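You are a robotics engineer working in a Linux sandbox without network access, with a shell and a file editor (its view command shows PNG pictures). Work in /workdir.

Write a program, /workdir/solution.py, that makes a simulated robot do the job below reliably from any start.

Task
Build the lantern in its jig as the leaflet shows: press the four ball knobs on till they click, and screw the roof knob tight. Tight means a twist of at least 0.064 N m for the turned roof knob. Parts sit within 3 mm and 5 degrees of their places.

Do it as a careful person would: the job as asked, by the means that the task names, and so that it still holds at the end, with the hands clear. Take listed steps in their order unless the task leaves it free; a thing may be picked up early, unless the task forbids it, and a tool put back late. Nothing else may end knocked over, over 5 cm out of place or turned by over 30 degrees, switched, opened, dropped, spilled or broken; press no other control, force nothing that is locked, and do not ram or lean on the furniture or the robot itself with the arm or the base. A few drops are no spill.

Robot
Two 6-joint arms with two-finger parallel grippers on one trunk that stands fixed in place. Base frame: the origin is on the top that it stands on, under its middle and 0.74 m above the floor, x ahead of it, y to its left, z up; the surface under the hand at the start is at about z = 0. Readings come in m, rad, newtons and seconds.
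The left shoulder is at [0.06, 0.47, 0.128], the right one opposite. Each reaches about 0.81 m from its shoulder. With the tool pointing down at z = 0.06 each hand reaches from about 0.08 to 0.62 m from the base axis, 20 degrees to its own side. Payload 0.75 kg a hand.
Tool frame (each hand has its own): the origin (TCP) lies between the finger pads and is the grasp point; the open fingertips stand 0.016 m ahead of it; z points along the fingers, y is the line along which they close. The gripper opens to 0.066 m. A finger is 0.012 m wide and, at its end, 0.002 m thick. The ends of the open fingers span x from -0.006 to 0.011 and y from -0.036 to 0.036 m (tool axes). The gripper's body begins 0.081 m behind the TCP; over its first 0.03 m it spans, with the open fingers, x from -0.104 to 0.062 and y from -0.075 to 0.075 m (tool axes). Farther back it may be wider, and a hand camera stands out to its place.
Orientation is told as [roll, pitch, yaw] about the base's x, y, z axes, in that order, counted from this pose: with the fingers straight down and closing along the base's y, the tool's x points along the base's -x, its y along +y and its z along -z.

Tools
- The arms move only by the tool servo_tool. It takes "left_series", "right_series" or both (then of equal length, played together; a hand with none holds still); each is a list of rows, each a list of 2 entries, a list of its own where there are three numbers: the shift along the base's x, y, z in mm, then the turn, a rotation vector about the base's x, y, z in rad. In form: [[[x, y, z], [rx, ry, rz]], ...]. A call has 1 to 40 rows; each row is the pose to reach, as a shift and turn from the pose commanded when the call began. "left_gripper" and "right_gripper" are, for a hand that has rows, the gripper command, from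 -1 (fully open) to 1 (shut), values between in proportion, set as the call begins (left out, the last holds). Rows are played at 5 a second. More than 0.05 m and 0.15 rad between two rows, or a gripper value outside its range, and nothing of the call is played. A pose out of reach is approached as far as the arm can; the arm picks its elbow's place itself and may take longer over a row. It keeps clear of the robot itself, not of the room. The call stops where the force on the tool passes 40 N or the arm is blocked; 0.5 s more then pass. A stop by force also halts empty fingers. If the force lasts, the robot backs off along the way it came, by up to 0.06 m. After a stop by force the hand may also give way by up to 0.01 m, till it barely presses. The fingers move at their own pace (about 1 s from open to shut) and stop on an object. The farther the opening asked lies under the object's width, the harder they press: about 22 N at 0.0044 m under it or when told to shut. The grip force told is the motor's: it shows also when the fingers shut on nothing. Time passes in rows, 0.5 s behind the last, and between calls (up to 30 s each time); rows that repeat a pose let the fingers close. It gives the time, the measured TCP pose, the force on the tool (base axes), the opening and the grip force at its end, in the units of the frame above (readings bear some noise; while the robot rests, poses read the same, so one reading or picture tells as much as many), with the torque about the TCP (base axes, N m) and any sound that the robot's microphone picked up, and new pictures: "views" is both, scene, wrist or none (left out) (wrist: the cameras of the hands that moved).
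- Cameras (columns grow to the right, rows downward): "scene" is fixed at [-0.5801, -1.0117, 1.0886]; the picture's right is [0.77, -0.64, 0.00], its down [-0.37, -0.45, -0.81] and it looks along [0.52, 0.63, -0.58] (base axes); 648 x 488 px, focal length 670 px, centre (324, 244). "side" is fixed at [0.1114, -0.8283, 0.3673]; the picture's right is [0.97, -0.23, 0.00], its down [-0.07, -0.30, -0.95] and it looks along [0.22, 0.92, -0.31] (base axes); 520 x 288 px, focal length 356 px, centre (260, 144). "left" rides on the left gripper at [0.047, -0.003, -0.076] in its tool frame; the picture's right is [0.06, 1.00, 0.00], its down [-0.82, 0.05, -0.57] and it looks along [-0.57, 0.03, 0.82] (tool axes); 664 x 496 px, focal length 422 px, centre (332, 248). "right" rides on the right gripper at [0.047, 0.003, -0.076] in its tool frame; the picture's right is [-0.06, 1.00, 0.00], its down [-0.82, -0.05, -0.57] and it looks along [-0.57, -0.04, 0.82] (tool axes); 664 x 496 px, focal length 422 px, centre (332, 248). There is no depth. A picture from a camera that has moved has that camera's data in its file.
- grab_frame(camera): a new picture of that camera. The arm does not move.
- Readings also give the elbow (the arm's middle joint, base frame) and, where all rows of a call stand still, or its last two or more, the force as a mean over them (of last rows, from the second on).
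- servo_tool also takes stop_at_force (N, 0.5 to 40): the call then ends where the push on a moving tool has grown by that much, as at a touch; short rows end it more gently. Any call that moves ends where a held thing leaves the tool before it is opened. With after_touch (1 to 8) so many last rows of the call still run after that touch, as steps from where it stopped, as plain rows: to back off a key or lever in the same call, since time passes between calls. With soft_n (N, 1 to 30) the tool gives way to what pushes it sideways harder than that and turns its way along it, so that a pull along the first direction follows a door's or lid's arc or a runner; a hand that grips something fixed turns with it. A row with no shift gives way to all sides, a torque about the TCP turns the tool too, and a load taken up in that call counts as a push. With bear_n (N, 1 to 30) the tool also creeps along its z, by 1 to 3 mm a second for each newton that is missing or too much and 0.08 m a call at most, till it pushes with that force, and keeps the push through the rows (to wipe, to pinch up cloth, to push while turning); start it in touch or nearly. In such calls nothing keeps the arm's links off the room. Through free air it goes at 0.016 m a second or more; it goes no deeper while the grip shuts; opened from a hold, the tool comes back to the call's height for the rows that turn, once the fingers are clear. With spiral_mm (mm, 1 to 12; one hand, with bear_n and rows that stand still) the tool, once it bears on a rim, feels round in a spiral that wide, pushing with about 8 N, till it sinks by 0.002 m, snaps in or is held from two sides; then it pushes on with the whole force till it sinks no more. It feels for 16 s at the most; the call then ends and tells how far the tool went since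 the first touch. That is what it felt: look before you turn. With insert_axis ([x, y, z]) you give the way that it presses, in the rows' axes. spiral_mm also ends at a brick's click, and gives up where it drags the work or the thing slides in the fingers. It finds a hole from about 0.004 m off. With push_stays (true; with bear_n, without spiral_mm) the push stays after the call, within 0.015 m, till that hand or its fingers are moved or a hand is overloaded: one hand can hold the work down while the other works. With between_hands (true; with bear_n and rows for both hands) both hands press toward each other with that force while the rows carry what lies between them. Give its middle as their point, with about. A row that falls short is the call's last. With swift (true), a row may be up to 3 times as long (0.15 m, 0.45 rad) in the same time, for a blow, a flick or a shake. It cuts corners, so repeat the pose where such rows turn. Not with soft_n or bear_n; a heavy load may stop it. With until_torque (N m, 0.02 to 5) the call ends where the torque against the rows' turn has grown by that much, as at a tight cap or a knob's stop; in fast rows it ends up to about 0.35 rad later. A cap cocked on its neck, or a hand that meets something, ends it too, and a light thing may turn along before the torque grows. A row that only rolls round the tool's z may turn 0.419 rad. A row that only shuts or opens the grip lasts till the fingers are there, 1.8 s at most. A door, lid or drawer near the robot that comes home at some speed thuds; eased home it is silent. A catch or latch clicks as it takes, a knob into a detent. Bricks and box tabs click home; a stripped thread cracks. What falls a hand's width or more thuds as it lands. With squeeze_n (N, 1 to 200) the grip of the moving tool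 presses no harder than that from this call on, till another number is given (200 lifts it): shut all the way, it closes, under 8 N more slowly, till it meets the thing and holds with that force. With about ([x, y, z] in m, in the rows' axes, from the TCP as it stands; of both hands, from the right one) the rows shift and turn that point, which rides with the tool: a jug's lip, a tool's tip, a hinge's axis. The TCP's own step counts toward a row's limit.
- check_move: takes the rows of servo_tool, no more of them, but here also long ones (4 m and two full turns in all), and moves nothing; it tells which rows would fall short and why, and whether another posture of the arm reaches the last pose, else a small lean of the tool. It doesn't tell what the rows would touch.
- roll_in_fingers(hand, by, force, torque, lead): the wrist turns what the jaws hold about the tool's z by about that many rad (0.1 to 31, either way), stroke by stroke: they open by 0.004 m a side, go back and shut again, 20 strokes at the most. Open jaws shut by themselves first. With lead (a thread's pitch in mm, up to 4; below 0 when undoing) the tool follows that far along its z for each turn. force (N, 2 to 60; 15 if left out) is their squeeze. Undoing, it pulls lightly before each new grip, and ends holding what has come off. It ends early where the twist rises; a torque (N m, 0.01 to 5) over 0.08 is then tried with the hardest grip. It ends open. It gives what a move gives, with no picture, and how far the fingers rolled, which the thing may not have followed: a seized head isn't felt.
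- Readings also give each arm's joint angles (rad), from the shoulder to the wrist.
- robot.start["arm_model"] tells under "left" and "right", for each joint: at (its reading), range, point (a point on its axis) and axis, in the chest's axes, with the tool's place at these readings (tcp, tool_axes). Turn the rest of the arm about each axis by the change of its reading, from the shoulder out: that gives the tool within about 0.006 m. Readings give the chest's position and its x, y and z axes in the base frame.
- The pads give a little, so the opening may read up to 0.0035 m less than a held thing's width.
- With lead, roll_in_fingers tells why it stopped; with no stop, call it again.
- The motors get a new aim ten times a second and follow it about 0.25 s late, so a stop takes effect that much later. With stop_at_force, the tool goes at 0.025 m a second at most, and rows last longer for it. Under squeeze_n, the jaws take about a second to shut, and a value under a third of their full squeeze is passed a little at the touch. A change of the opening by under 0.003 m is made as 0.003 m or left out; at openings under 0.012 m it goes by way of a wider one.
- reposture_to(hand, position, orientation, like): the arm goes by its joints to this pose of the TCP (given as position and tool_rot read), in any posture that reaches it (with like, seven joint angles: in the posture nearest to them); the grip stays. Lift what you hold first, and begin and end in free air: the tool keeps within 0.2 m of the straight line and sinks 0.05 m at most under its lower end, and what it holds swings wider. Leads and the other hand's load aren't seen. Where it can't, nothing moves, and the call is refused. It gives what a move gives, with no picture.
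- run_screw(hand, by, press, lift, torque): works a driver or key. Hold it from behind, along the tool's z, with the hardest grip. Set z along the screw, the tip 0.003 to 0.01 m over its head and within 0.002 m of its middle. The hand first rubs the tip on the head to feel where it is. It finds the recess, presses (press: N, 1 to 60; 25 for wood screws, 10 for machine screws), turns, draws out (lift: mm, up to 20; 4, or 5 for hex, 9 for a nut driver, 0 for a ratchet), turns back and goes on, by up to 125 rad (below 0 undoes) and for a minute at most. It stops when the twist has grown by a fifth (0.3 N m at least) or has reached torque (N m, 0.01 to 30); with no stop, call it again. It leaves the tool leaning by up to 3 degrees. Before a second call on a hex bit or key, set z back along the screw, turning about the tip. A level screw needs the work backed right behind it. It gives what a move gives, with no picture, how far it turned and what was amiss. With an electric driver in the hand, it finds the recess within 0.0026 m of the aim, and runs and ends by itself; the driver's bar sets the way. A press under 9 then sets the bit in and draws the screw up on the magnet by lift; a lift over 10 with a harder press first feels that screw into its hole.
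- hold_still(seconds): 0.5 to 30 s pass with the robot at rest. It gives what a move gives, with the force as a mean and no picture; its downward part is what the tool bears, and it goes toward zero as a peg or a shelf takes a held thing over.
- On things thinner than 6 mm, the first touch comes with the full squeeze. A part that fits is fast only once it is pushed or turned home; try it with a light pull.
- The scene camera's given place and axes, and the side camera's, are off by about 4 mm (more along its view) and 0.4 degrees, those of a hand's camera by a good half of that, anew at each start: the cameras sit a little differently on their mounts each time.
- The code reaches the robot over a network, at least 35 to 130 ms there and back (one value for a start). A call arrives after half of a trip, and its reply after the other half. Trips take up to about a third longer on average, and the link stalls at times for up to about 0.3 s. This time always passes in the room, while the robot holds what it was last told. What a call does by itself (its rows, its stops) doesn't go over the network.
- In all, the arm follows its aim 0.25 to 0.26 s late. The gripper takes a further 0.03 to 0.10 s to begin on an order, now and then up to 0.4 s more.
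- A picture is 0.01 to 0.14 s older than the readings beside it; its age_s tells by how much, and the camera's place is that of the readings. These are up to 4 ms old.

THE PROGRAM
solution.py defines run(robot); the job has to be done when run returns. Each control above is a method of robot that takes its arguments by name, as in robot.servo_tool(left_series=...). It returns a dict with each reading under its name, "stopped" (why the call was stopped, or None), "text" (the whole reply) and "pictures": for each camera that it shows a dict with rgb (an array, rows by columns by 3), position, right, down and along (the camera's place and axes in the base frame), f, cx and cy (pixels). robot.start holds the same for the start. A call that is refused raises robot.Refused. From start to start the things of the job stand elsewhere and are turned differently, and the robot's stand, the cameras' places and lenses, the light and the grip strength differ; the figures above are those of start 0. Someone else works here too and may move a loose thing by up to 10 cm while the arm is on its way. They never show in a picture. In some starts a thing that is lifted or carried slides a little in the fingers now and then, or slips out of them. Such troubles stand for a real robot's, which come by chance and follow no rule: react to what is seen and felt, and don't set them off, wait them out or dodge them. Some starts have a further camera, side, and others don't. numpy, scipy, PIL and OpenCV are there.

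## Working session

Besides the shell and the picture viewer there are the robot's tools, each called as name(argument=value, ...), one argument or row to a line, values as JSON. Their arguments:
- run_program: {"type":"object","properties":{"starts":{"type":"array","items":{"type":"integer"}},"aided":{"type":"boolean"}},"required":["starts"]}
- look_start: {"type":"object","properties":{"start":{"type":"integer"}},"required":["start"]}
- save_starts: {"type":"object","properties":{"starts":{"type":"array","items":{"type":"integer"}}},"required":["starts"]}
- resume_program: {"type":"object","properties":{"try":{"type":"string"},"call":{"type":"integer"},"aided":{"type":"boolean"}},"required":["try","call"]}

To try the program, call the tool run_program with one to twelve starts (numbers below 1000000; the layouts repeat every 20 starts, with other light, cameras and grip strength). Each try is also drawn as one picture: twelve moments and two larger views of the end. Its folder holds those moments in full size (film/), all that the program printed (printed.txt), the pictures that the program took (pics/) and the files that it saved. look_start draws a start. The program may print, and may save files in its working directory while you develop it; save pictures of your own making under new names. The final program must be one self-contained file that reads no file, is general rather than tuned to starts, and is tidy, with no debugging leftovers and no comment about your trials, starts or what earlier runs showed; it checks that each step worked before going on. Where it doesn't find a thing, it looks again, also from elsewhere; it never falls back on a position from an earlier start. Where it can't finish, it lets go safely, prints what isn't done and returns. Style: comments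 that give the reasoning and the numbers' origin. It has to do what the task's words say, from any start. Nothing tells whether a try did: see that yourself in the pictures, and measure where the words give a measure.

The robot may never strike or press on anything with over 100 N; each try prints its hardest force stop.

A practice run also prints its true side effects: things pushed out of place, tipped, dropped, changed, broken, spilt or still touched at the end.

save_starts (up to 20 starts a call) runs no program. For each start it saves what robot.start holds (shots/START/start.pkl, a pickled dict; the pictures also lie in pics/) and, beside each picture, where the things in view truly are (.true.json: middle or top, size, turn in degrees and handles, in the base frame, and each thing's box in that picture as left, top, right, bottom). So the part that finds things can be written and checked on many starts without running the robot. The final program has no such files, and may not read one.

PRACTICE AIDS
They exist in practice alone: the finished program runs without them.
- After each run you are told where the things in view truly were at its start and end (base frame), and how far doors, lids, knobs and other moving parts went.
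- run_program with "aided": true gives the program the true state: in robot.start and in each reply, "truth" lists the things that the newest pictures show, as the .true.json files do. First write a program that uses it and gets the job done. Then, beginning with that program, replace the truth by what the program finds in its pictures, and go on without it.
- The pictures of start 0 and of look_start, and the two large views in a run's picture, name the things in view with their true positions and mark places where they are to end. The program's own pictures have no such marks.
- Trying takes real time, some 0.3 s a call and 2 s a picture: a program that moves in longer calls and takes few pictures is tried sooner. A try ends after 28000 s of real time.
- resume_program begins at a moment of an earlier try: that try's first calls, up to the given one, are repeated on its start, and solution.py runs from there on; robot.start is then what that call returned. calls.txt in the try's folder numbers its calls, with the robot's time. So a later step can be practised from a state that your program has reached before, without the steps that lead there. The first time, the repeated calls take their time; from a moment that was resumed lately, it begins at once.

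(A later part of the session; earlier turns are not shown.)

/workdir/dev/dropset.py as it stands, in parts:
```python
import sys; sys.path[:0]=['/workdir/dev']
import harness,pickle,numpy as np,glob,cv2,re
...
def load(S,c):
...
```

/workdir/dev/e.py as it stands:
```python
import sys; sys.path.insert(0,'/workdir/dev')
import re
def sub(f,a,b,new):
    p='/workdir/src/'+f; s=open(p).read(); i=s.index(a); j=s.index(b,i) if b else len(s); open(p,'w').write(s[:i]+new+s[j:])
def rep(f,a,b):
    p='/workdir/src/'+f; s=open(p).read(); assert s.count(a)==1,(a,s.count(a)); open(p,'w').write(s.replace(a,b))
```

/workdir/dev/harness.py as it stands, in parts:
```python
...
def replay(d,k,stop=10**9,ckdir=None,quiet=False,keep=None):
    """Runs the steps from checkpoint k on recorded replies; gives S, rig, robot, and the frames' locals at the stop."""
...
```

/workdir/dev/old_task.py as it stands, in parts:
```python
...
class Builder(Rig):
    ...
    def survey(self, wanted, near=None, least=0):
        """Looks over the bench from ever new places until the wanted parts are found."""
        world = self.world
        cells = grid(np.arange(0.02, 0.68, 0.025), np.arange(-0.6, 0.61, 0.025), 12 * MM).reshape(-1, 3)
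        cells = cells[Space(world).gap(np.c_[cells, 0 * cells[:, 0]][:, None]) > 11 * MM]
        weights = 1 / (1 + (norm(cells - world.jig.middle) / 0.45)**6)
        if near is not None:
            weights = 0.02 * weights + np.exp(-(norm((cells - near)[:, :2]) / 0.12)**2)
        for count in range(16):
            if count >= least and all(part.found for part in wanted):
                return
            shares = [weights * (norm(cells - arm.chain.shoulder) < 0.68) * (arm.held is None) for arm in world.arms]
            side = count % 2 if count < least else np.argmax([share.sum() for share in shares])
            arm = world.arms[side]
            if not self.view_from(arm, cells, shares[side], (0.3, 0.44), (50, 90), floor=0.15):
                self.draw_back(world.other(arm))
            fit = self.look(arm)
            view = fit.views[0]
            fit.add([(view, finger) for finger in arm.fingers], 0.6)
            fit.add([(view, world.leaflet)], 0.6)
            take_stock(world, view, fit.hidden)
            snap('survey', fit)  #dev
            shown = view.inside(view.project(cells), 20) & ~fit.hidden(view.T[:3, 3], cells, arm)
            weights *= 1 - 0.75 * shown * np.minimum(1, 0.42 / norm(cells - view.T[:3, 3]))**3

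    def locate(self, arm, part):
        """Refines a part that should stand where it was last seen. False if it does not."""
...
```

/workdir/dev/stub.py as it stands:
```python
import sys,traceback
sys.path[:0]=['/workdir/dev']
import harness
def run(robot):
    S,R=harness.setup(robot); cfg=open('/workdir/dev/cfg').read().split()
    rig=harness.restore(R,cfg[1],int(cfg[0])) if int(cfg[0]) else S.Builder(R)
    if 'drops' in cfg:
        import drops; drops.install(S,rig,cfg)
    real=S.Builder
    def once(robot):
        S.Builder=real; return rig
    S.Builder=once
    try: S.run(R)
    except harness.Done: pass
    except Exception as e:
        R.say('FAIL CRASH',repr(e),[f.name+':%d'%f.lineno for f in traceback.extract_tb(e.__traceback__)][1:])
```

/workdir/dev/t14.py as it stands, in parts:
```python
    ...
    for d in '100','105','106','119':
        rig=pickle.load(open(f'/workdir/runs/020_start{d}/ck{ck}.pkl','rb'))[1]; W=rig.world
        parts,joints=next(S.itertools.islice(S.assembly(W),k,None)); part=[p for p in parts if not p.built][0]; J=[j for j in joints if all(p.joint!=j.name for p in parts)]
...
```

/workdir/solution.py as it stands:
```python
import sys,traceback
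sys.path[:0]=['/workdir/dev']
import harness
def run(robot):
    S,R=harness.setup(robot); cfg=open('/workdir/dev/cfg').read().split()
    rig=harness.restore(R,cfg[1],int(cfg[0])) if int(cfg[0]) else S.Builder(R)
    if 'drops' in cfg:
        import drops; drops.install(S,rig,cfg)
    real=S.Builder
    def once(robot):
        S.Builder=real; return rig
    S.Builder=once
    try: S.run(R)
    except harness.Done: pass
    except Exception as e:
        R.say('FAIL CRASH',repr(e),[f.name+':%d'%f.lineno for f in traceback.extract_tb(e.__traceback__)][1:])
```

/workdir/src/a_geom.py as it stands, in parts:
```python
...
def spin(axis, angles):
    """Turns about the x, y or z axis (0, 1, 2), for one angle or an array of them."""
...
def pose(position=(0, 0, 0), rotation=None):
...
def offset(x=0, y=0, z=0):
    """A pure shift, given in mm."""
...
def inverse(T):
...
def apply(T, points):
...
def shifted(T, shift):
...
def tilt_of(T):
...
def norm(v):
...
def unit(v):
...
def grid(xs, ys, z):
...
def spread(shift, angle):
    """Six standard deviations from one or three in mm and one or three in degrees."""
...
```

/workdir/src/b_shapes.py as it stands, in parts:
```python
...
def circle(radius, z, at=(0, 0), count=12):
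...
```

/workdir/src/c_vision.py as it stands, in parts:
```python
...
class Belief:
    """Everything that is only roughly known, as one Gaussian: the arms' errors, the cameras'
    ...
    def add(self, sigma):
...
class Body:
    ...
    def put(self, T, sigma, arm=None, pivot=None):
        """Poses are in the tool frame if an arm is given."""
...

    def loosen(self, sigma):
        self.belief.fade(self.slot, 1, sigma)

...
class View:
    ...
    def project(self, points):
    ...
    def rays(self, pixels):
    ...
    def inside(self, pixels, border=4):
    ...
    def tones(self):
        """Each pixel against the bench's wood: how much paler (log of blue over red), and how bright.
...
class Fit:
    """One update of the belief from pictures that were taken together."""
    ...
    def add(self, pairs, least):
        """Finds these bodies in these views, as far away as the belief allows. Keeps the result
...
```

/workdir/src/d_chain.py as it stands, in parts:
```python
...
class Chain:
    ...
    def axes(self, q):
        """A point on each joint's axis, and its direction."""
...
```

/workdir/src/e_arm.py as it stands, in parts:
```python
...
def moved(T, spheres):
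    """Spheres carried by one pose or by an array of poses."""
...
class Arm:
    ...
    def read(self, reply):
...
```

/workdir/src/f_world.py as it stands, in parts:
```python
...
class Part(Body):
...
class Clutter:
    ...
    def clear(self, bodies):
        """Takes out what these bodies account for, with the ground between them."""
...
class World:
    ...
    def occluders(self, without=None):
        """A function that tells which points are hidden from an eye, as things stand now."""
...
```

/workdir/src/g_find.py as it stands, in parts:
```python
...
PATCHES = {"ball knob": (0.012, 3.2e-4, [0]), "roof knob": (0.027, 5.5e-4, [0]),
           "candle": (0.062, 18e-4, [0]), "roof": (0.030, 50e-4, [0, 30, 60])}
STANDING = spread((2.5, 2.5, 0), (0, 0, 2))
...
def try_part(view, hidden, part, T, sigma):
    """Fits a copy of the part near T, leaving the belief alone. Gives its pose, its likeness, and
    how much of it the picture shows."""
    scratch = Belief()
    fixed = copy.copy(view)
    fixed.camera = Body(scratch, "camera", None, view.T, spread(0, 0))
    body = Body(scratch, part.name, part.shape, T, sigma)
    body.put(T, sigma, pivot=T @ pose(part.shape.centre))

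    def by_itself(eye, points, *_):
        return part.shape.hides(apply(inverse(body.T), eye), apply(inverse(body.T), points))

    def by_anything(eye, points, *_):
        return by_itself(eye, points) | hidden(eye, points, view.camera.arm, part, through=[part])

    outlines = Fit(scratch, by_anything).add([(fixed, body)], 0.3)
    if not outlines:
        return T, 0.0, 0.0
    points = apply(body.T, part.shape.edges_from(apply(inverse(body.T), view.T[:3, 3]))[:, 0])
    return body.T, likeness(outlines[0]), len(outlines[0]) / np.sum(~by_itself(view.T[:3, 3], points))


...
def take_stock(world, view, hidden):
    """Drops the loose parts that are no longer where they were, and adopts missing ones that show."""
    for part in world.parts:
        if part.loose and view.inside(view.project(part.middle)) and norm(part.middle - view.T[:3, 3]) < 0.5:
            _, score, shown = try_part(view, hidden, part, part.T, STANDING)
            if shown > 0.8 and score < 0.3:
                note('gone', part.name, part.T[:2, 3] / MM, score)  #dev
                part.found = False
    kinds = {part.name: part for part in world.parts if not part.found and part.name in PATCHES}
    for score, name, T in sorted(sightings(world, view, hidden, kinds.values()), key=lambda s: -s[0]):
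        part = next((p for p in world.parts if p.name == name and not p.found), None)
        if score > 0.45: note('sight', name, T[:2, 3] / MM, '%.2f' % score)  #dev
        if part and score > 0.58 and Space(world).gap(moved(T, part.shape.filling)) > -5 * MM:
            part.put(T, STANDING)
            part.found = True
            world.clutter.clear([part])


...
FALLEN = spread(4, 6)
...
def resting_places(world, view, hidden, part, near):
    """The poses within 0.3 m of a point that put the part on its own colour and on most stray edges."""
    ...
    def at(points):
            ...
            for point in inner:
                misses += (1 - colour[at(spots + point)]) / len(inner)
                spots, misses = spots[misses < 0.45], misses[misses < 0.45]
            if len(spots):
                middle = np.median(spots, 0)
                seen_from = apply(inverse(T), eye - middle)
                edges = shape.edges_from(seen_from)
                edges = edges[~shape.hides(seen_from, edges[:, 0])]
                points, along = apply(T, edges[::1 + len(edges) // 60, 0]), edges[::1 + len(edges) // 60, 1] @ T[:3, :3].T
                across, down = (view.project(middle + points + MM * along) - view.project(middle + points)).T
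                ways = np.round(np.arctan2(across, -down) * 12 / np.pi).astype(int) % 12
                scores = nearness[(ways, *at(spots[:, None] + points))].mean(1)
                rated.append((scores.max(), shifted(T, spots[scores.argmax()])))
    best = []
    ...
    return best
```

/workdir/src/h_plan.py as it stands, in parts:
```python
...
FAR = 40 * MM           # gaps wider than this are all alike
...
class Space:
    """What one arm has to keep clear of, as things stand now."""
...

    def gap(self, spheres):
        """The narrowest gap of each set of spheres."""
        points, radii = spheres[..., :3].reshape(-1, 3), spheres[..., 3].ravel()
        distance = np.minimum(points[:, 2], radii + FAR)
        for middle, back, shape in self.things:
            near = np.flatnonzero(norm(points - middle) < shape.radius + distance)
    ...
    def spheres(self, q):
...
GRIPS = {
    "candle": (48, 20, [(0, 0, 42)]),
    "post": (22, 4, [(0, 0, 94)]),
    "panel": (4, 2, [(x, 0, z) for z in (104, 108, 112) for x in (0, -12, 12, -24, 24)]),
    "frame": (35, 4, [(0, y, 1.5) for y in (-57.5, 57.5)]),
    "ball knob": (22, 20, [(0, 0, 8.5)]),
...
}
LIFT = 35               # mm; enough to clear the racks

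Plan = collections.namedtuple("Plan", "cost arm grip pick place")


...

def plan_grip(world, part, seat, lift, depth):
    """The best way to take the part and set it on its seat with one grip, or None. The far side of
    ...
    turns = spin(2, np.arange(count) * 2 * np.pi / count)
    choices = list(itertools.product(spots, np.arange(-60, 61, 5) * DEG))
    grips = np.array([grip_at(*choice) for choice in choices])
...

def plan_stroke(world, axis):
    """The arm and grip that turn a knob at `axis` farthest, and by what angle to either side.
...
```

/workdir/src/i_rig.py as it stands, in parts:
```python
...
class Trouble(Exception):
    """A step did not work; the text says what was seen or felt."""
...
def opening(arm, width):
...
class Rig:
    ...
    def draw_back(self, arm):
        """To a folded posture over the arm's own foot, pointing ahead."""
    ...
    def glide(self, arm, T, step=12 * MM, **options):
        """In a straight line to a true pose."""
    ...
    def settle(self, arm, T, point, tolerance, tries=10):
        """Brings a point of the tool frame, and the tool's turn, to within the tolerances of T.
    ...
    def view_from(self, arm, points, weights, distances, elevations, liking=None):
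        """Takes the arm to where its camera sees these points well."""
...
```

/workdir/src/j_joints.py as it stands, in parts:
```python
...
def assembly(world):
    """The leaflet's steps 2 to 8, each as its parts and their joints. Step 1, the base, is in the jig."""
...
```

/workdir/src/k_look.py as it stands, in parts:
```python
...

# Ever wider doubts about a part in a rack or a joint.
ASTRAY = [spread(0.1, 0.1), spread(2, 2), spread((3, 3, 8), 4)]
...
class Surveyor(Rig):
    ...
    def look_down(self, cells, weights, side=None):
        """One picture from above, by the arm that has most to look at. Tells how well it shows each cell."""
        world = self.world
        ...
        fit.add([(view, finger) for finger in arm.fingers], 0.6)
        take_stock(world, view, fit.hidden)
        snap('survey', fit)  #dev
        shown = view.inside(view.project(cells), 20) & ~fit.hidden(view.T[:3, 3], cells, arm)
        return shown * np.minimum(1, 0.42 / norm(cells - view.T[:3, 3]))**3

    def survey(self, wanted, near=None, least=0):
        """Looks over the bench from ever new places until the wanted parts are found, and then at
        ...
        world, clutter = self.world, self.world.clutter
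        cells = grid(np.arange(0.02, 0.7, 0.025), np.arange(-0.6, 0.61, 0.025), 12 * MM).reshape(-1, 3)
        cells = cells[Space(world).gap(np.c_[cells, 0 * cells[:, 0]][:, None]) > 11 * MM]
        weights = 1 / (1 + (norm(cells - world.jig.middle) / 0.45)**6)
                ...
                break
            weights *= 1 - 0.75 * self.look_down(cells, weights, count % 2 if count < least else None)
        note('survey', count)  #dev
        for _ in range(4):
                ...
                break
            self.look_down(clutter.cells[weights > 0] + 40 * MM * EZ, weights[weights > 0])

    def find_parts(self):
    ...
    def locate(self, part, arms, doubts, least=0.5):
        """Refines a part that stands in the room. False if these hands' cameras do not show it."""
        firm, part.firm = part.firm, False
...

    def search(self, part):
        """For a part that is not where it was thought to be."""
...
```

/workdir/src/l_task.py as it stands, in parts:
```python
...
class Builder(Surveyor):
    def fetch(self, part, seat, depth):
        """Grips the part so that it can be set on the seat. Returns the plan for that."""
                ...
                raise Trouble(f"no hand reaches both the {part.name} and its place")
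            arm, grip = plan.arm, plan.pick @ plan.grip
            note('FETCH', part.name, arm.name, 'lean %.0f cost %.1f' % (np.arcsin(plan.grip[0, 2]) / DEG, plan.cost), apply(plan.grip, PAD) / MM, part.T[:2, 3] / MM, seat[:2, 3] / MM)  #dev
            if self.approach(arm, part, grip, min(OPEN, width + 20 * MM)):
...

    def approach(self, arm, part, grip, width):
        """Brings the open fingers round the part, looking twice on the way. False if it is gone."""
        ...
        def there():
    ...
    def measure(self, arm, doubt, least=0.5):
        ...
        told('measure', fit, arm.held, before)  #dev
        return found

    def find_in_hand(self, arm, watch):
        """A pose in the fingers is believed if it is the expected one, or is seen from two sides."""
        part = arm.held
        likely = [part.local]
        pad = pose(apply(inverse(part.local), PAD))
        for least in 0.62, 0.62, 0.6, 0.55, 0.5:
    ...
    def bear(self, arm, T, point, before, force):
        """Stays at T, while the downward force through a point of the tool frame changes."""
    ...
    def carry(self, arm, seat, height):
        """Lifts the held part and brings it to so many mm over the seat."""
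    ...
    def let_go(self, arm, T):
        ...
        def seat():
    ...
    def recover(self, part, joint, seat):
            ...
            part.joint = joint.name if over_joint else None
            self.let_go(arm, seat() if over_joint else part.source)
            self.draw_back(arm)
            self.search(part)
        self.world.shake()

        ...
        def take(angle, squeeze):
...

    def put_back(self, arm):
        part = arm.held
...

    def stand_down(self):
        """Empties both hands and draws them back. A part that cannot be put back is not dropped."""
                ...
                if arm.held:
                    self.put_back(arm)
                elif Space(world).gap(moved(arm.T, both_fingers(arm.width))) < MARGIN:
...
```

View /workdir/v/a.jpg

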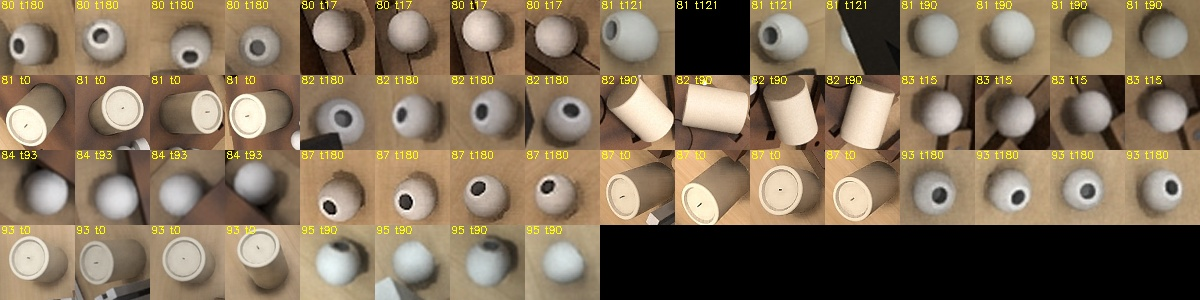

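```bash
cd /workdir; export OMP_NUM_THREADS=1 OPENBLAS_NUM_THREADS=1; cat > /tmp/ed.py <<'EOF'
import sys; sys.path.insert(0,'/workdir/dev')
from e import *
f='g_find.py'
rep(f,"    body.put(T, sigma, pivot=T @ pose(part.shape.centre))\n","    body.lay(T, sigma)\n")
rep(f,"            part.put(T, STANDING)\n","            part.lay(T, STANDING)\n")
rep(f,'''                points, along = apply(T, edges[::1 + len(edges) // 60, 0]), edges[::1 + len(edges) // 60, 1] @ T[:3, :3].T
''','''                edges = edges[::1 + len(edges) // 60]
                points, along = apply(T, edges[:, 0]), edges[:, 1] @ T[:3, :3].T
''')
open('/workdir/src/'+f,'a').write('''

def fallen_poses(world, view, hidden, part, near):
    """Those resting places that hold up when fitted, and lie in nothing else; best first."""
    fits = [try_part(view, hidden, part, T, FALLEN) for T in resting_places(world, view, hidden, part, near)]
    rated = sorted([(score * min(1, shown / 0.7), T) for T, score, shown in fits], key=lambda pair: -pair[0])
    return [T for score, T in rated if score > 0.68 and Space(world).gap(moved(T, part.shape.filling * (1, 1, 1, 0.5))) > -6 * MM]


def dark_spot(view, middle, radius):
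    """The pixel at which something small and dark shows within this radius of a point, or None."""
    bright, size = view.tones[1], int(radius * view.f / norm(middle - view.T[:3, 3]))
    disc = cv2.circle(np.zeros(bright.shape, np.uint8), view.project(middle).round().astype(int).tolist(), size, 1, -1)
    brush = cv2.getStructuringElement(cv2.MORPH_ELLIPSE, (size + 2 | 1,) * 2)
    rows, columns = np.nonzero(disc * (bright < 0.65 * cv2.morphologyEx(bright * disc, cv2.MORPH_CLOSE, brush)))
    return np.array([columns.mean(), rows.mean()]) if len(rows) > 3 else None
''')
rep('c_vision.py','''    def loosen(self, sigma):''','''    def lay(self, T, sigma):
        """Puts it in the room, with doubts about its middle and along the room's axes."""
        self.put(T, sigma, pivot=pose(apply(T, self.shape.centre)))

    def loosen(self, sigma):''')
f='h_plan.py'
rep(f,'def plan_grip(world, part, seat, lift, depth):','def plan_grip(world, part, seat, lift, depth, leans=LEANS):')
rep(f,'itertools.product(spots, np.arange(-60, 61, 5) * DEG)','itertools.product(spots, leans)')
rep(f,'''LIFT = 35               # mm; enough to clear the racks
''','''LIFT = 35               # mm; enough to clear the racks
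LEANS = np.arange(-60, 61, 5) * DEG
ALL_LEANS = np.arange(-150, 151, 7.5) * DEG
''')
rep(f,'def plan_stroke(','''def plan_halt(world, part, seat, depth, random):
    """For a fallen part that no single grip takes to its seat: a pose on the bench that is one
    grip away from both, or None."""
    tilts = {"candle": [0], "post": [90], "ball knob": [0, 90], "roof knob": [0, 95]}.get(part.name, [])
    others = copy.copy(world)
    others.parts = [other for other in world.parts if other is not part]
    ghost, space, halts = Part(Belief(), part.name, part.shape, part.mass), Space(others), []
    for tilt in tilts * 150:
        T = spin(2, random.uniform(-np.pi, np.pi)) @ spin(0, tilt * DEG)
        spot = part.middle + 0.12 * random.standard_normal(3)
        ghost.put(shifted(T, np.r_[spot[:2], -apply(T, part.shape.corners)[:, 2].min()]), spread(0, 0))
        column = moved(ghost.T, part.shape.filling) * (1, 1, 0, 1) + (0, 0, 15 * MM, 0)
        if spot[0] > 0.1 and min(space.gap(column, bench=False), world.clutter.gap(column)) > 25 * MM:
            second = plan_grip(others, ghost, seat, LIFT, depth)
            first = second and plan_grip(world, part, ghost.T, LIFT, LIFT, ALL_LEANS)
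            halts += [(first.cost + 2 * second.cost, ghost.T)] if first else []
            if len(halts) == 6:
                break
    return min(halts, key=lambda halt: halt[0])[1] if halts else None


def plan_stroke(''')
rep(f,'''    def gap(self, spheres):
        """The narrowest gap of each set of spheres."""
        points, radii = spheres[..., :3].reshape(-1, 3), spheres[..., 3].ravel()
        distance = np.minimum(points[:, 2], radii + FAR)
''','''    def gap(self, spheres, bench=True):
        """The narrowest gap of each set of spheres."""
        points, radii = spheres[..., :3].reshape(-1, 3), spheres[..., 3].ravel()
        distance = np.minimum(points[:, 2] if bench else np.inf, radii + FAR)
''')
f='k_look.py'
rep(f,'''"""One picture from above, by the arm that has most to look at. Tells how well it shows each cell."""''','''"""One picture from above, by the arm that has most to look at. Lowers the weights of the cells it shows."""''')
rep(f,'''        take_stock(world, view, fit.hidden)
''','')
rep(f,'''        return shown * np.minimum(1, 0.42 / norm(cells - view.T[:3, 3]))**3
''','''        weights *= 1 - 0.75 * shown * np.minimum(1, 0.42 / norm(cells - view.T[:3, 3]))**3
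        return view, fit.hidden
''')
rep(f,'''            weights *= 1 - 0.75 * self.look_down(cells, weights, count % 2 if count < least else None)
''','''            take_stock(world, *self.look_down(cells, weights, count % 2 if count < least else None))
''')
rep(f,'''            self.look_down(clutter.cells[weights > 0] + 40 * MM * EZ, weights[weights > 0])
''','''            take_stock(world, *self.look_down(clutter.cells[weights > 0] + 40 * MM * EZ, weights[weights > 0]))
''')
rep(f,'''        cells = grid(np.arange(0.02, 0.7, 0.025), np.arange(-0.6, 0.61, 0.025), 12 * MM).reshape(-1, 3)
''','''        cells = BENCH + 12 * MM * EZ
''')
rep(f,'''# Ever wider doubts''','''BENCH = grid(np.arange(0.02, 0.7, 0.025), np.arange(-0.6, 0.61, 0.025), 0).reshape(-1, 3)
# Ever wider doubts''')
rep(f,'''        """Refines a part that stands in the room. False if these hands' cameras do not show it."""''','''        """Refines a part that stands in the room. Gives the fit, or None if these hands' cameras do not show it."""''')
rep(f,'''        return found

    def inspect(self, part, doubts):
        """The same, from up to three places chosen for it."""
        near, far = sorted(self.world.arms, key=lambda arm: norm(arm.chain.shoulder - part.middle))
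        used = []
''','''        return fit if found else None

    def nearest_arms(self, part):
        return sorted(self.world.arms, key=lambda arm: norm(arm.chain.shoulder - part.middle))

    def inspect(self, part, doubts):
        """The same, from up to three places chosen for it."""
        near, far = self.nearest_arms(part)
        used = []
''')
sub(f,'    def search(self, part):',None,'''    def search(self, part, fell_at=None):
        """For a part that is not where it was thought to be, or that has left the fingers."""
        note('SEARCH', part.name)  #dev
        near = part.middle if fell_at is None else fell_at
        lodged = part.found and not part.loose
        if lodged and self.inspect(part, ASTRAY):
            return
        part.found, part.firm, part.joint = False, False, None
        if part.name in PATCHES and fell_at is None and not lodged:
            self.survey([part], near)
        if not part.found:
            self.hunt(part, near)

    def hunt(self, part, near):
        """For a part that has fallen near this point. A pose counts once a second view bears it out."""
        world, cells = self.world, BENCH + 35 * MM * EZ
        weights = 1 / (1 + (norm((cells - near)[:, :2]) / 0.1)**2)**3
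        for _ in range(14):
            view, hidden = self.look_down(cells, weights)
            for T in fallen_poses(world, view, hidden, part, near)[:1]:
                part.lay(T, FALLEN)
                part.found = True
                Fit(world.belief, world.occluders()).add([(view, part)], 0.5)
                note('LIES', part.name, part.middle / MM, 'tilt %.0f' % (tilt_of(part.T) / DEG))  #dev
                part.found = self.inspect(part, [spread(1.5, 1.5)])
                if part.found:
                    world.clutter.clear([part])
                    return self.find_top(part)
        raise Trouble(f"a {part.name} is nowhere to be seen")

    def face(self, part, point, direction):
        """A picture that shows this point of the part from about that side, or None."""
        def facing(eyes):
            return np.maximum(unit(eyes - point) @ direction, 0)**4

        for arm in self.nearest_arms(part):
            self.view_from(arm, point[None], [1], (0.17, 0.26), (20, 50), facing)
            fit = self.locate(part, [arm], [spread(0.5, 0.5)]) if facing(arm.camera.T[:3, 3]) > 0.05 else None
            if fit and not fit.hidden(arm.camera.T[:3, 3], point[None], arm)[0]:
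                return fit.views[0]
        return None

    def find_top(self, part):
        """The outlines of candle and ball do not tell which way up they lie; wick and hole do."""
        if part.name == "candle":
            for end in sorted((1, -1), key=lambda end: -end * part.T[2, 2]):
                ahead = part.shape.centre * (1 + 1.05 * end)
                view = self.face(part, apply(part.T, ahead), end * part.T[:3, 2])
                if view:
                    if (dark_spot(view, apply(part.T, ahead), 9 * MM) is None) == (end == 1):
                        part.lay(part.T @ pose(2 * part.shape.centre) @ spin(0, np.pi), spread(1, 1))
                    break
        if part.name == "ball knob":
            radius, height, _ = part.shape.spheres[0]
            hole = -EZ
            for direction in -EX, EY, EX, -EY:
                view = self.face(part, part.middle + radius * (direction + 0.7 * EZ), direction)
                middle = apply(part.T, height * EZ)
                pixel = dark_spot(view, middle, 0.88 * radius) if view else None
                if pixel is not None:
                    # Where the pixel's ray meets the sphere on which the hole's mouth has to lie.
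                    ray, eye = unit(view.rays(pixel)), view.T[:3, 3] - middle
                    aside = (eye - (eye @ ray) * ray) / height
                    hole = unit(aside - np.sqrt(max(1 - aside @ aside, 0)) * ray)
                    if norm(aside) < 0.6:
                        break
            part.lay(pose(middle) @ spin(2, np.arctan2(-hole[0], hole[1])) @ spin(0, np.arccos(-hole[2]))
                     @ pose(-height * EZ), spread(1, 0))
        note('TOP', part.name, part.middle / MM, part.T[:3, 2] * 10)  #dev
''')
f='l_task.py'
sub(f,'    def fetch(','''            arm, grip = plan.arm, plan.pick @ plan.grip
            note('FETCH''','''    def fetch(self, part, seat, depth, leans=LEANS):
        """Grips the part so that it can be set on the seat. Returns the plan for that."""
        width = GRIPS[part.name][0] * MM
        for _ in range(6):
            if not part.found:
                self.search(part)
            plan = plan_grip(self.world, part, seat, 0 if part.built else LIFT, depth, leans)
            if (plan is None or plan.cost > 8) and leans is LEANS and self.resettle(part, seat, depth):
                continue
            if plan is None:
                raise Trouble(f"no hand reaches both the {part.name} and its place")
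''')
rep(f,'''    def approach(self''','''    def resettle(self, part, seat, depth):
        """Moves a fallen part to where it is easier to take. False if there is no such place."""
        halt = plan_halt(self.world, part, seat, depth, self.random) if tilt_of(part.T) > 10 * DEG else None
        if halt is None:
            return False
        note('HALT', halt[:3, 3] / MM, halt[:3, 2] * 10)  #dev
        plan = self.fetch(part, halt, LIFT, ALL_LEANS)
        self.glide(plan.arm, offset(z=LIFT) @ plan.arm.T, 8 * MM)
        part.source = halt @ plan.place @ inverse(plan.pick)
        self.put_down(plan.arm)
        self.search(part, part.middle)
        return True

    def approach(self''')
rep(f,'''            self.let_go(arm, seat() if over_joint else part.source)
            self.draw_back(arm)
            self.search(part)
''','''            fell_at = part.middle
            self.let_go(arm, seat() if over_joint else part.source)
            self.draw_back(arm)
            self.search(part, fell_at)
''')
sub(f,'    def put_back(','    def stand_down(','''    def put_down(self, arm):
        """Leaves the held part in its joint or else on its source, bearing down till it rests there."""
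        part = arm.held
        if not part.built:
            home, middle = part.source @ inverse(part.local), apply(part.local, part.shape.centre)
            self.carry(arm, part.source, LIFT)
            self.settle(arm, offset(z=20) @ home, middle, spread(1, 1))
            self.glide(arm, home, 5 * MM)
            self.bear(arm, home, middle, 0, 2)
        self.let_go(arm, part.T)

''')
rep(f,'self.put_back(arm)','self.put_down(arm)')
EOF
python3 /tmp/ed.py; cd dev; cat > t16.py <<'EOF'
from dropset import *
np.set_printoptions(suppress=True,precision=1,linewidth=200)
S=harness.load(); cases=pickle.load(open('/workdir/dev/cases.pkl','rb'))
for c in cases:
    if c['name'] in sys.argv[1:] and (c['name'] in('ball knob','candle') or c['truth']['tilt']>3 or c['truth']['centre'][2]>c['truth']['size'][2]/2+.012):
        X=np.array(c['truth']['centre']); out=[]
        for W,v,_ in load(S,c):
            part=W.parts[c['idx']]; hid=W.occluders(); P=S.fallen_poses(W,v,hid,part,c['at'])
            if not P: out.append('-'); continue
            T=P[0]; s='e%.0f/t%.0f'%(S.norm(S.apply(T,part.shape.centre)-X)*1e3,S.tilt_of(T)/S.DEG)
            if c['name']=='candle': s+='W'*(S.dark_spot(v,S.apply(T,part.shape.centre*2.05),.009) is not None)
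            if c['name']=='ball knob':
                m=S.apply(T,[0,0,.0094]); px=S.dark_spot(v,m,.88*.01093)
                if px is not None:
                    ray,eye=S.unit(v.rays(px)),v.T[:3,3]-m; a=(eye-(eye@ray)*ray)/.0094; h=S.unit(a-np.sqrt(max(1-a@a,0))*ray); s+='H%.0f'%(np.arccos(-h[2])/S.DEG)
            out.append(s)
        print(c['name'],c['run'],'z%.0f t%d:'%(X[2]*1e3,c['truth']['tilt']),' '.join(out))
EOF
(timeout 560 python3 -u t16.py 'ball knob' candle frame 'roof knob' > /tmp/f1 2>&1 & timeout 560 python3 -u t16.py post panel  > /tmp/f2 2>&1; wait); sort /tmp/f1 /tmp/f2 | paste - - | column -t -s$'\t'
```

```text
bash: column: command not found
```

```bash
sort /tmp/f1 /tmp/f2 | sed 's/ knob//'
```

```text
ball 80 z13 t17: - - - -
ball 80 z7 t180: - - - -
ball 81 z10 t121: - - - -
ball 81 z11 t90: - - - -
ball 82 z10 t180: - e259/t0 - -
ball 82 z36 t0: - e9/t0 e8/t0 e7/t0
ball 83 z10 t0: - - - -
ball 83 z13 t15: - - - -
ball 84 z11 t93: e6/t0 e8/t1 e214/t0 -
ball 84 z36 t0: e6/t0 e7/t0 e7/t0 e4/t0
ball 85 z10 t0: - - - -
ball 85 z10 t0: - - - -
ball 86 z10 t0: e196/t0 - - e198/t0
ball 86 z36 t0: e3/t0 e6/t0 e7/t0 e6/t0
ball 87 z10 t0: - - - -
ball 87 z7 t180: e149/t0 - - -
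ball 89 z10 t0: - - - -
ball 89 z10 t0: - - - -
ball 90 z10 t0: - - - -
ball 90 z10 t0: - - - -
ball 93 z36 t0: e5/t0 e180/t0 - e5/t0
ball 93 z7 t180: - - - -
ball 95 z10 t0: - - - -
ball 95 z11 t90: - - - -
candle 80 z33 t0: - - - -
candle 81 z52 t0: e2/t0 e1/t0 e1/t0 e1/t0
candle 82 z50 t90: e5/t91 e5/t88 e5/t91 e5/t91
candle 83 z33 t0: - - - -
candle 84 z33 t0: - - - -
candle 85 z33 t0: - - - -
candle 86 z59 t0: e1/t0 - e1/t1 e1/t0
candle 87 z33 t0: - - - -
candle 89 z33 t0: - - - -
candle 90 z24 t90: - - - e2/t90
candle 93 z33 t0: - - - -
candle 95 z52 t0: e2/t0 - e2/t0 e1/t1
frame 80 z29 t8: e4/t8 e4/t8 e4/t7 e4/t8
frame 81 z26 t6: e2/t6 e1/t6 e1/t6 e2/t6
frame 83 z27 t7: e4/t7 e4/t7 e4/t7 e4/t7
frame 84 z25 t5: e5/t5 e4/t5 e5/t6 e5/t5
frame 87 z36 t25: - - - -
frame 93 z30 t14: e4/t14 e4/t14 e2/t14 e4/t14
panel 80 z69 t34: e4/t35 e6/t34 e4/t34 e5/t35
panel 81 z74 t29: e13/t26 - - e2/t29
panel 82 z69 t34: e5/t34 e6/t35 - e160/t5
panel 83 z74 t15: e4/t15 e4/t15 e4/t15 e53/t13
panel 86 z13 t100: - - e2/t100 e2/t100
panel 87 z64 t4: e65/t31 - - e100/t14
panel 89 z67 t90: - e71/t19 e57/t16 -
panel 90 z2 t90: e146/t6 e121/t10 - e2/t90
panel 95 z73 t34: e2/t34 e2/t34 e2/t34 e2/t34
post 81 z103 t0: - - - e1/t0
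post 83 z35 t93: - e2/t94 - e2/t94
post 86 z35 t92: e2/t92 e1/t92 e3/t92 -
post 87 z103 t0: e6/t0 e6/t0 e6/t0 e6/t1
post 89 z32 t89: - e3/t89 e3/t88 e3/t89
post 90 z11 t90: e4/t88 e1/t90 e3/t90 e1/t90
post 93 z11 t90: - e3/t90 - -
post 95 z11 t90: e1/t90 - - -
roof 80 z13 t95: e7/t92 - e7/t97 -
roof 81 z39 t95: e2/t98 e3/t97 e3/t97 e2/t98
roof 82 z37 t80: e5/t89 e5/t82 e5/t81 e5/t82
roof 83 z13 t95: e3/t95 e1/t96 e1/t95 e1/t95
roof 84 z41 t0: e4/t1 e5/t0 e4/t1 e5/t1
roof 85 z13 t95: - - - -
roof 86 z41 t0: e3/t1 e2/t0 e3/t1 e3/t1
roof 87 z13 t95: e7/t96 e6/t95 e6/t95 e6/t95
roof 89 z13 t95: e2/t95 e2/t96 e4/t95 e3/t95
roof 90 z41 t0: e1/t0 e1/t1 e1/t1 e1/t1
roof 93 z13 t95: e4/t97 e4/t95 e4/t96 e4/t95
```

```bash
cd /workdir/dev; export OMP_NUM_THREADS=1 OPENBLAS_NUM_THREADS=1; python3 - <<'EOF'
p='t16.py'; s=open(p).read()
s=s.replace("part=W.parts[c['idx']]; hid","""part=W.parts[c['idx']]
            for p in W.parts:
                if p.name==part.name and p.found and S.norm((p.middle-X)[:2])<.02: p.found=False
            hid""")
open(p,'w').write(s)
EOF
cat > t17.py <<'EOF'
# wick and false holes in close pictures of real runs
from dropset import *
for d in sys.argv[1:]:
    out=[]
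    for k,stop,name in (2,60,'candle'),(12,45,'ball knob'):
        keep=[]; harness.load(); n=pickle.load(open(f'/workdir/runs/020_start{d}/ck{k}.pkl','rb'))[0]
        S,rig,R,L=harness.replay('020_start'+d,k,n+stop,quiet=True,keep=keep); s=''
        for n,tag,W,views in keep:
            hid=W.occluders()
            for v in views:
                for p in W.parts:
                    if p.name==name and not p.arm:
                        m=S.apply(p.T,p.shape.centre*2.05 if k==2 else [0,0,.0094]); e=v.T[:3,3]
                        ring=m+S.circle(.012,0)@v.T[:3,:3].T
                        if .12<S.norm(m-e)<.3 and v.inside(v.project(m),25) and not hid(e,ring,v.camera.arm,through=[p]).any():
                            s+=('x' if S.dark_spot(v,m,.009 if k==2 else .0096) is not None else '.')+'%d '%(S.norm(m-e)*100)
        out.append(s)
    print(d,*out,sep=' | ')
EOF
(timeout 560 python3 -u t16.py 'ball knob' candle > /tmp/f1 2>&1 & timeout 560 python3 -u t17.py 100 101 103 104 105 106 108 111 114 116 117 119  > /tmp/f2 2>&1; wait); sort /tmp/f1 | sed 's/ knob//'; cat /tmp/f2 | tail -20 | cut -c1-200
```

```text
ball 80 z13 t17: - e7/t0 e8/t0 e7/t0
ball 80 z7 t180: e5/t0H173 e5/t1H179 e5/t0H177 e5/t0H179
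ball 81 z10 t121: e4/t1 - e2/t0H127 -
ball 81 z11 t90: e3/t0 e6/t1 e2/t0 e2/t0
ball 82 z10 t180: - e259/t0 e2/t0H174 e4/t0H178
ball 82 z36 t0: - e9/t0 e8/t0 e7/t0
ball 83 z10 t0: - - e4/t2 e1/t0
ball 83 z13 t15: - - - e4/t0
ball 84 z11 t93: e6/t0 e8/t1 e214/t0 -
ball 84 z36 t0: e6/t0 e7/t0 e7/t0 e4/t0
ball 85 z10 t0: e4/t1 e1/t0 e0/t0 e3/t1
ball 85 z10 t0: e6/t0 - - e6/t1
ball 86 z10 t0: e196/t0 e6/t0 e6/t2 e198/t0
ball 86 z36 t0: e3/t0 e6/t0 e7/t0 e6/t0
ball 87 z10 t0: e4/t0 e7/t1 e7/t1 e7/t0
ball 87 z7 t180: e6/t0H174 e6/t1H177 e32/t0H178 -
ball 89 z10 t0: - e3/t0 e7/t1 -
ball 89 z10 t0: e6/t2 e2/t0 e2/t0 -
ball 90 z10 t0: - e8/t1 e4/t0 e2/t0
ball 90 z10 t0: e6/t1 e2/t0 e4/t1 e2/t0
ball 93 z36 t0: e5/t0 e180/t0 - e5/t0
ball 93 z7 t180: e4/t2H179 e31/t0H178 e2/t1H179 -
ball 95 z10 t0: - - - -
ball 95 z11 t90: e1/t0 - e2/t0 -
candle 80 z33 t0: e5/t0 e5/t0 e5/t0 e5/t0
candle 81 z52 t0: e2/t0 e1/t0 e1/t0 e1/t0
candle 82 z50 t90: e5/t91 e5/t88 e5/t91 e5/t91
candle 83 z33 t0: e3/t0 e3/t0 e4/t0 e4/t0
candle 84 z33 t0: e3/t0 e3/t1 e4/t0 e4/t0
candle 85 z33 t0: e2/t0 e5/t7 - -
candle 86 z59 t0: e1/t0 - e1/t1 e1/t0
candle 87 z33 t0: e6/t0 e6/t1 e6/t0W e6/t0
candle 89 z33 t0: e3/t0 - e3/t0 -
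candle 90 z24 t90: - - - e2/t90
candle 93 z33 t0: e4/t0 e3/t0 - e4/t0
candle 95 z52 t0: e2/t0 - e2/t0 e1/t1
    return self.set_in(parts[i], joints[j])
           ~~~~~~~~~~~^^^^^^^^^^^^^^^^^^^^^
  File "/workdir/src/l_task.py", line 252, in set_in
    plan = self.fetch(part, joint.seat(), joint.depth + joint.over)
  File "/workdir/src/l_task.py", line 29, in fetch
    if self.approach(arm, part, grip, min(OPEN, width + 20 * MM)):
       ~~~~~~~~~~~~~^^^^^^^^^^^^^^^^^^^^^^^^^^^^^^^^^^^^^^^^^^^^^
  File "/workdir/src/l_task.py", line 69, in approach
    if not there():
           ~~~~~^^
  File "/workdir/src/l_task.py", line 59, in there
    return self.locate(part, [arm], [STANDING])
           ~~~~~~~~~~~^^^^^^^^^^^^^^^^^^^^^^^^^
  File "/workdir/src/k_look.py", line 119, in locate
    fit = self.look(*arms)
  File "/workdir/src/i_rig.py", line 120, in look
    fit = self.world.orient({arm.name: reply["pictures"][arm.name] for arm in arms})
                                       ~~~~~~~~~~~~~~~~~^^^^^^^^^^
KeyError: 'right'
119 | x12  | .14 
```

```bash
cd /workdir/dev; export OMP_NUM_THREADS=1 OPENBLAS_NUM_THREADS=1; grep '|' /tmp/f2 | tr '\n' ';'; cat > t17.py <<'EOF'
from dropset import *
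S=harness.load(); cases=pickle.load(open('/workdir/dev/cases.pkl','rb'))
def ratio(view,middle,radius):
    bright, size = view.tones[1], int(radius * view.f / S.norm(middle - view.T[:3, 3]))
    disc = cv2.circle(np.zeros(bright.shape, np.uint8), view.project(middle).round().astype(int).tolist(), size, 1, -1)
    brush = cv2.getStructuringElement(cv2.MORPH_ELLIPSE, (size + 2 | 1,) * 2)
    return int(100*np.sort((bright/np.maximum(cv2.morphologyEx(bright * disc, cv2.MORPH_CLOSE, brush),1e-6))[disc>0])[3])
A=[];B=[];C=[]
for c in cases:
    if c['name'] in('ball knob','candle') and c['truth']['tilt']<3:
        X=np.array(c['truth']['centre'])
        for W,v,_ in load(S,c):
            part=W.parts[c['idx']]
            for p in W.parts:
                if p.name==part.name: p.found=False
            T,sc,sh=S.try_part(v,W.occluders(),part,S.pose(X-part.shape.centre),S.spread(4,0))
            if sc<.6 or sh<.8: continue
            if c['name']=='candle': m=S.apply(T,part.shape.centre*2.05); A.append('%d@%d'%(ratio(v,m,.009),100*S.norm(m-v.T[:3,3]))); 
            else: C.append(ratio(v,S.apply(T,[0,0,.0094]),.0096))
print(*sorted(A)); print(*sorted(C))
EOF
python3 t17.py
```

```text
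100 |  | ;101 | x12  | .13 ;103 |  | .14 ;104 | x12  | .14 ;105 | x12  | .14 ;106 | x12  | .14 ;108 | x12  | .18 .14 .17 ;111 | x12  | ;114 | x12  | .14 .16 ;116 | .12  | ;117 | x12  | ;119 | x12  | .14 ;61@28 65@32 68@39 70@24 70@29 71@29 71@30 72@35 73@36 74@29 74@30 74@31 75@31 75@32 76@28 76@30 76@31 77@31 78@39 79@36 80@28 80@30 80@35 80@41 81@32 81@38 83@29 89@29 89@41
99 99 99 99 99 99 99 99 99 99 100 100 100 100 100 100 100 100 100 100 100 100 100 100 100 100 100 100 100 100 100 100 100 100 100 100 100 100
```

```bash
cd /workdir; export OMP_NUM_THREADS=1 OPENBLAS_NUM_THREADS=1; cat > /tmp/ed.py <<'EOF'
import sys; sys.path.insert(0,'/workdir/dev')
from e import *
f='g_find.py'
sub(f,'def dark_spot(',None,'''def dark_spot(view, middle, radius, least):
    """The pixel within this radius of a point that is darker than all round it by that share, or None."""
    bright, size = view.tones[1], int(radius * view.f / norm(middle - view.T[:3, 3]))
    disc = cv2.circle(np.zeros(bright.shape, np.uint8), view.project(middle).round().astype(int).tolist(), size, 1, -1)
    brush = cv2.getStructuringElement(cv2.MORPH_ELLIPSE, (size // 2 * 2 + 3,) * 2)
    depth = 1 - bright / np.maximum(cv2.morphologyEx(bright * disc, cv2.MORPH_CLOSE, brush), bright)
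    if depth.max() < least:
        return None
    return np.mean(np.nonzero(depth > depth.max() / 2), 1)[::-1]
''')
rep('k_look.py','apply(part.T, ahead), 9 * MM)','apply(part.T, ahead), 9 * MM, 0.09)')
rep('k_look.py','middle, 0.88 * radius)','middle, 0.88 * radius, 0.25)')
EOF
python3 /tmp/ed.py; cat > dev/drops.py <<'EOF'
"""Practice only: lets parts fall on the way, to exercise the recovery."""
import numpy as np,harness
def install(S,rig,cfg):
    seed=int(rig.robot.start['pictures']['scene']['rgb'].sum())%100000; rnd=np.random.default_rng(seed)
    names=[n.replace('_',' ') for n in cfg[cfg.index('drops')+1].split(',')]; todo={n:int(rnd.integers(5,22)) for n in names}
    plain=S.Rig.play
    def play(self,paths,**o):
        arm=next(iter(paths)); P=paths[arm]
        if len(paths)==1 and arm.held and arm.held.name in todo and not arm.held.built and 'views' not in o and arm.name+'_gripper' not in o:
            name=arm.held.name
            if todo[name]>=len(P)-1: todo[name]=max(todo[name]-len(P),1)
            else:
                k=todo.pop(name)
                plain(self,{arm:P[:k]},**o); S.note('DROP',name,arm.held.T[:3,3]*1e3)
                plain(self,{arm:P[k:k+3]},**S.opening(arm,min(S.OPEN,arm.width+0.012)))
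                r=plain(self,{arm:[arm.command]*5},**S.opening(arm,0)); r['stopped']='the held thing left the tool'; return r
        return plain(self,paths,**o)
    S.Rig.play=play
    if 'until' in cfg:
        n=int(cfg[cfg.index('until')+1]); ck=S.checkpoint
        def checkpoint(rig,k):
            ck(rig,k)
            if k>=n: raise harness.Done
        S.checkpoint=checkpoint
EOF
cat > dev/t14.py <<'EOF'
from dropset import *
import time
S=harness.load(); rnd=np.random.default_rng(0)
for name,ck,k in [('candle',2,0),('post',4,1),('ball knob',12,4),('roof knob',17,6)][int(sys.argv[1])::2]:
    res=[]
    for d in '100','106','119':
        rig=pickle.load(open(f'/workdir/runs/020_start{d}/ck{ck}.pkl','rb'))[1]; W=rig.world
        parts,joints=next(S.itertools.islice(S.assembly(W),k,None)); part=[p for p in parts if not p.built][0]; J=[j for j in joints if all(p.joint!=j.name for p in parts)]
        src=part.T; n=0
        while n<5:
            tilt={'roof knob':95,'ball knob':[90,180][n%2]}.get(name,90)
            T=S.spin(2,rnd.uniform(0,6.28))@S.spin(0,tilt*S.DEG)@S.pose(-part.shape.centre)
            at=src[:3,3]+rnd.uniform(0,.6)*(W.base.T[:3,3]-src[:3,3])+rnd.normal(0,.04,3); at[2]=-S.apply(T,part.shape.corners)[:,2].min()
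            T=S.shifted(T,at)
            if S.Space(W,ignore=[part]).gap(S.moved(T,part.shape.filling)+(0,0,.004,0))<-.001: continue
            part.put(T,S.STANDING); n+=1; j=J[rnd.integers(len(J))]
            p=S.plan_grip(W,part,j.seat(),S.LIFT,j.depth+j.over)
            if p and p.cost<8: res.append('d'); continue
            t=time.time(); h=S.plan_halt(W,part,j.seat(),j.depth+j.over,rnd); res.append(('X' if h is None else 'h%.0f'%(S.tilt_of(h)/S.DEG))+'/%ds'%(time.time()-t))
    print(name,*res)
EOF
cd dev; (timeout 550 python3 -u t14.py 0 > /tmp/f1 2>&1 & timeout 550 python3 -u t14.py 1  > /tmp/f2 2>&1; wait); cat /tmp/f1 /tmp/f2
```

```text
candle d d d h0/5s X/3s d d d d d X/3s d X/2s d d
ball knob X/10s h90/5s h90/6s X/10s X/10s h90/4s h90/2s d h90/1s d h90/2s h90/1s h90/1s h90/7s X/14s
post d X/1s X/0s X/0s X/0s d X/0s d X/0s d d d d h90/0s d
roof knob X/9s d d d d d d d d h95/4s h95/2s d d h95/1s d
```

```bash
cd /workdir; export OMP_NUM_THREADS=1 OPENBLAS_NUM_THREADS=1; cat > /tmp/ed.py <<'EOF'
import sys; sys.path.insert(0,'/workdir/dev')
from e import *
f='h_plan.py'
sub(f,'    for tilt in tilts * 150:','            second = plan_grip','''    for tilt in tilts * 1000:
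        T = spin(2, random.uniform(-np.pi, np.pi)) @ spin(0, tilt * DEG)
        spot = np.r_[random.uniform((0.12, -0.45), (0.58, 0.5)), -apply(T, part.shape.corners)[:, 2].min()]
        ghost.put(shifted(T, spot), spread(0, 0))
        ground = moved(ghost.T, part.shape.filling) * (1, 1, 0, 1)
        if min(space.gap(ground, bench=False), world.clutter.gap(ground)) > 20 * MM:
''')
EOF
python3 /tmp/ed.py; cd dev; (timeout 550 python3 -u t14.py 0 > /tmp/f1 2>&1 & timeout 550 python3 -u t14.py 1  > /tmp/f2 2>&1; wait); cat /tmp/f1 /tmp/f2
```

```text
candle d d d h0/2s d d X/20s X/30s d d d d d d d
ball knob h90/3s h90/3s X/126s h90/1s h90/2s d h90/1s d h90/3s d X/127s h90/3s d h90/5s d
post d X/4s X/4s X/4s X/4s X/1s X/2s X/2s d X/1s X/3s X/2s h90/0s X/3s X/2s
roof knob h95/2s X/100s h95/1s X/102s h95/1s h95/4s d d h95/3s h95/3s h95/1s h95/3s h95/1s h95/3s d
```

```bash
cd /workdir/dev; export OMP_NUM_THREADS=1 OPENBLAS_NUM_THREADS=1; cat > /tmp/a.py <<'EOF'
import sys; sys.path.insert(0,'/workdir/dev')
from dropset import *
S=harness.load(); ims=[]
for d in '100','106','119':
    W=pickle.load(open(f'/workdir/runs/020_start{d}/ck4.pkl','rb'))[1].world; C=W.clutter
    g=S.Space(W).gap(np.concatenate([C.cells*(1,1,0),0*C.cells[...,:1]],-1)[:,:,None],bench=False)
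    im=np.dstack([255*(g<=0),np.where(C.levels>0,55+20*C.levels,0),80*(g<.02)]).astype(np.uint8); ims.append(cv2.resize(im[::-1,::-1],None,fx=1.8,fy=1.8,interpolation=0))
cv2.imwrite('/workdir/v/a.jpg',np.hstack(ims))
EOF
python3 /tmp/a.py
```

```text
(no output)
```

View /workdir/v/a.jpg

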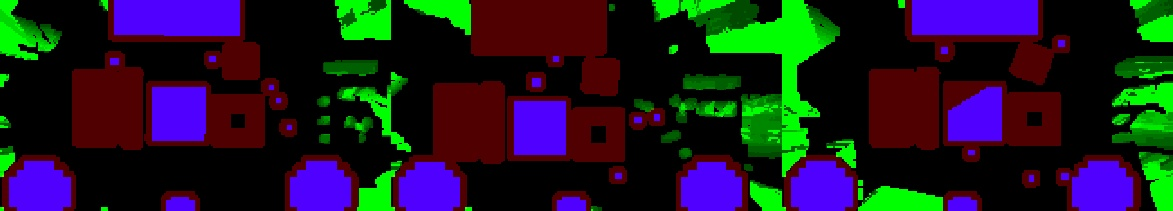

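```bash
cd /workdir; export OMP_NUM_THREADS=1 OPENBLAS_NUM_THREADS=1; cat > /tmp/ed.py <<'EOF'
import sys; sys.path.insert(0,'/workdir/dev')
from e import *
f='h_plan.py'
sub(f,'    tilts = {"candle"','def plan_stroke(','''    tilts = {"candle": [0], "post": [0, 90], "ball knob": [0, 90], "roof knob": [0, 95]}.get(part.name, [])
    others = copy.copy(world)
    others.parts = [other for other in world.parts if other is not part]
    ghost, space, halts = Part(Belief(), part.name, part.shape, part.mass), Space(others), []
    for tilt in tilts * 120:
        T = spin(2, random.uniform(-np.pi, np.pi)) @ spin(0, tilt * DEG)
        spot = np.r_[random.uniform((0.12, -0.45), (0.58, 0.5)), -apply(T, part.shape.corners)[:, 2].min()]
        ghost.put(shifted(T, spot), spread(0, 0))
        ground = moved(ghost.T, part.shape.filling) * (1, 1, 0, 1) + (0, 0, 12 * MM, 0)
        if min(space.gap(ground, bench=False), world.clutter.gap(ground)) > 15 * MM:
            second = plan_grip(others, ghost, seat, LIFT, depth)
            first = second and plan_grip(world, part, ghost.T, LIFT, LIFT, ALL_LEANS)
            if first:
                halts.append((first.cost + 2 * second.cost, ghost.T))
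        if len(halts) == 8:
            break
    return min(halts, key=lambda halt: halt[0])[1] if halts else None


''')
EOF
python3 /tmp/ed.py; cd dev; (timeout 550 python3 -u t14.py 0 > /tmp/f1 2>&1 & timeout 550 python3 -u t14.py 1  > /tmp/f2 2>&1; wait); cat /tmp/f1 /tmp/f2; cd ..; echo "0 drops candle,frame,roof,roof_knob" > dev/cfg; cmp dev/stub.py solution.py
```

```text
candle d d d h0/3s d d X/6s d d d d d d h0/2s d
ball knob X/16s X/17s d h90/8s h90/6s h90/2s h90/2s d h90/3s h90/2s d h90/5s d h90/6s d
post d X/2s X/3s X/3s X/2s X/1s d d h0/0s X/1s d d X/2s X/2s h90/0s
roof knob d d d d d d h95/3s h95/6s d d h95/1s d d X/17s h95/3s
```

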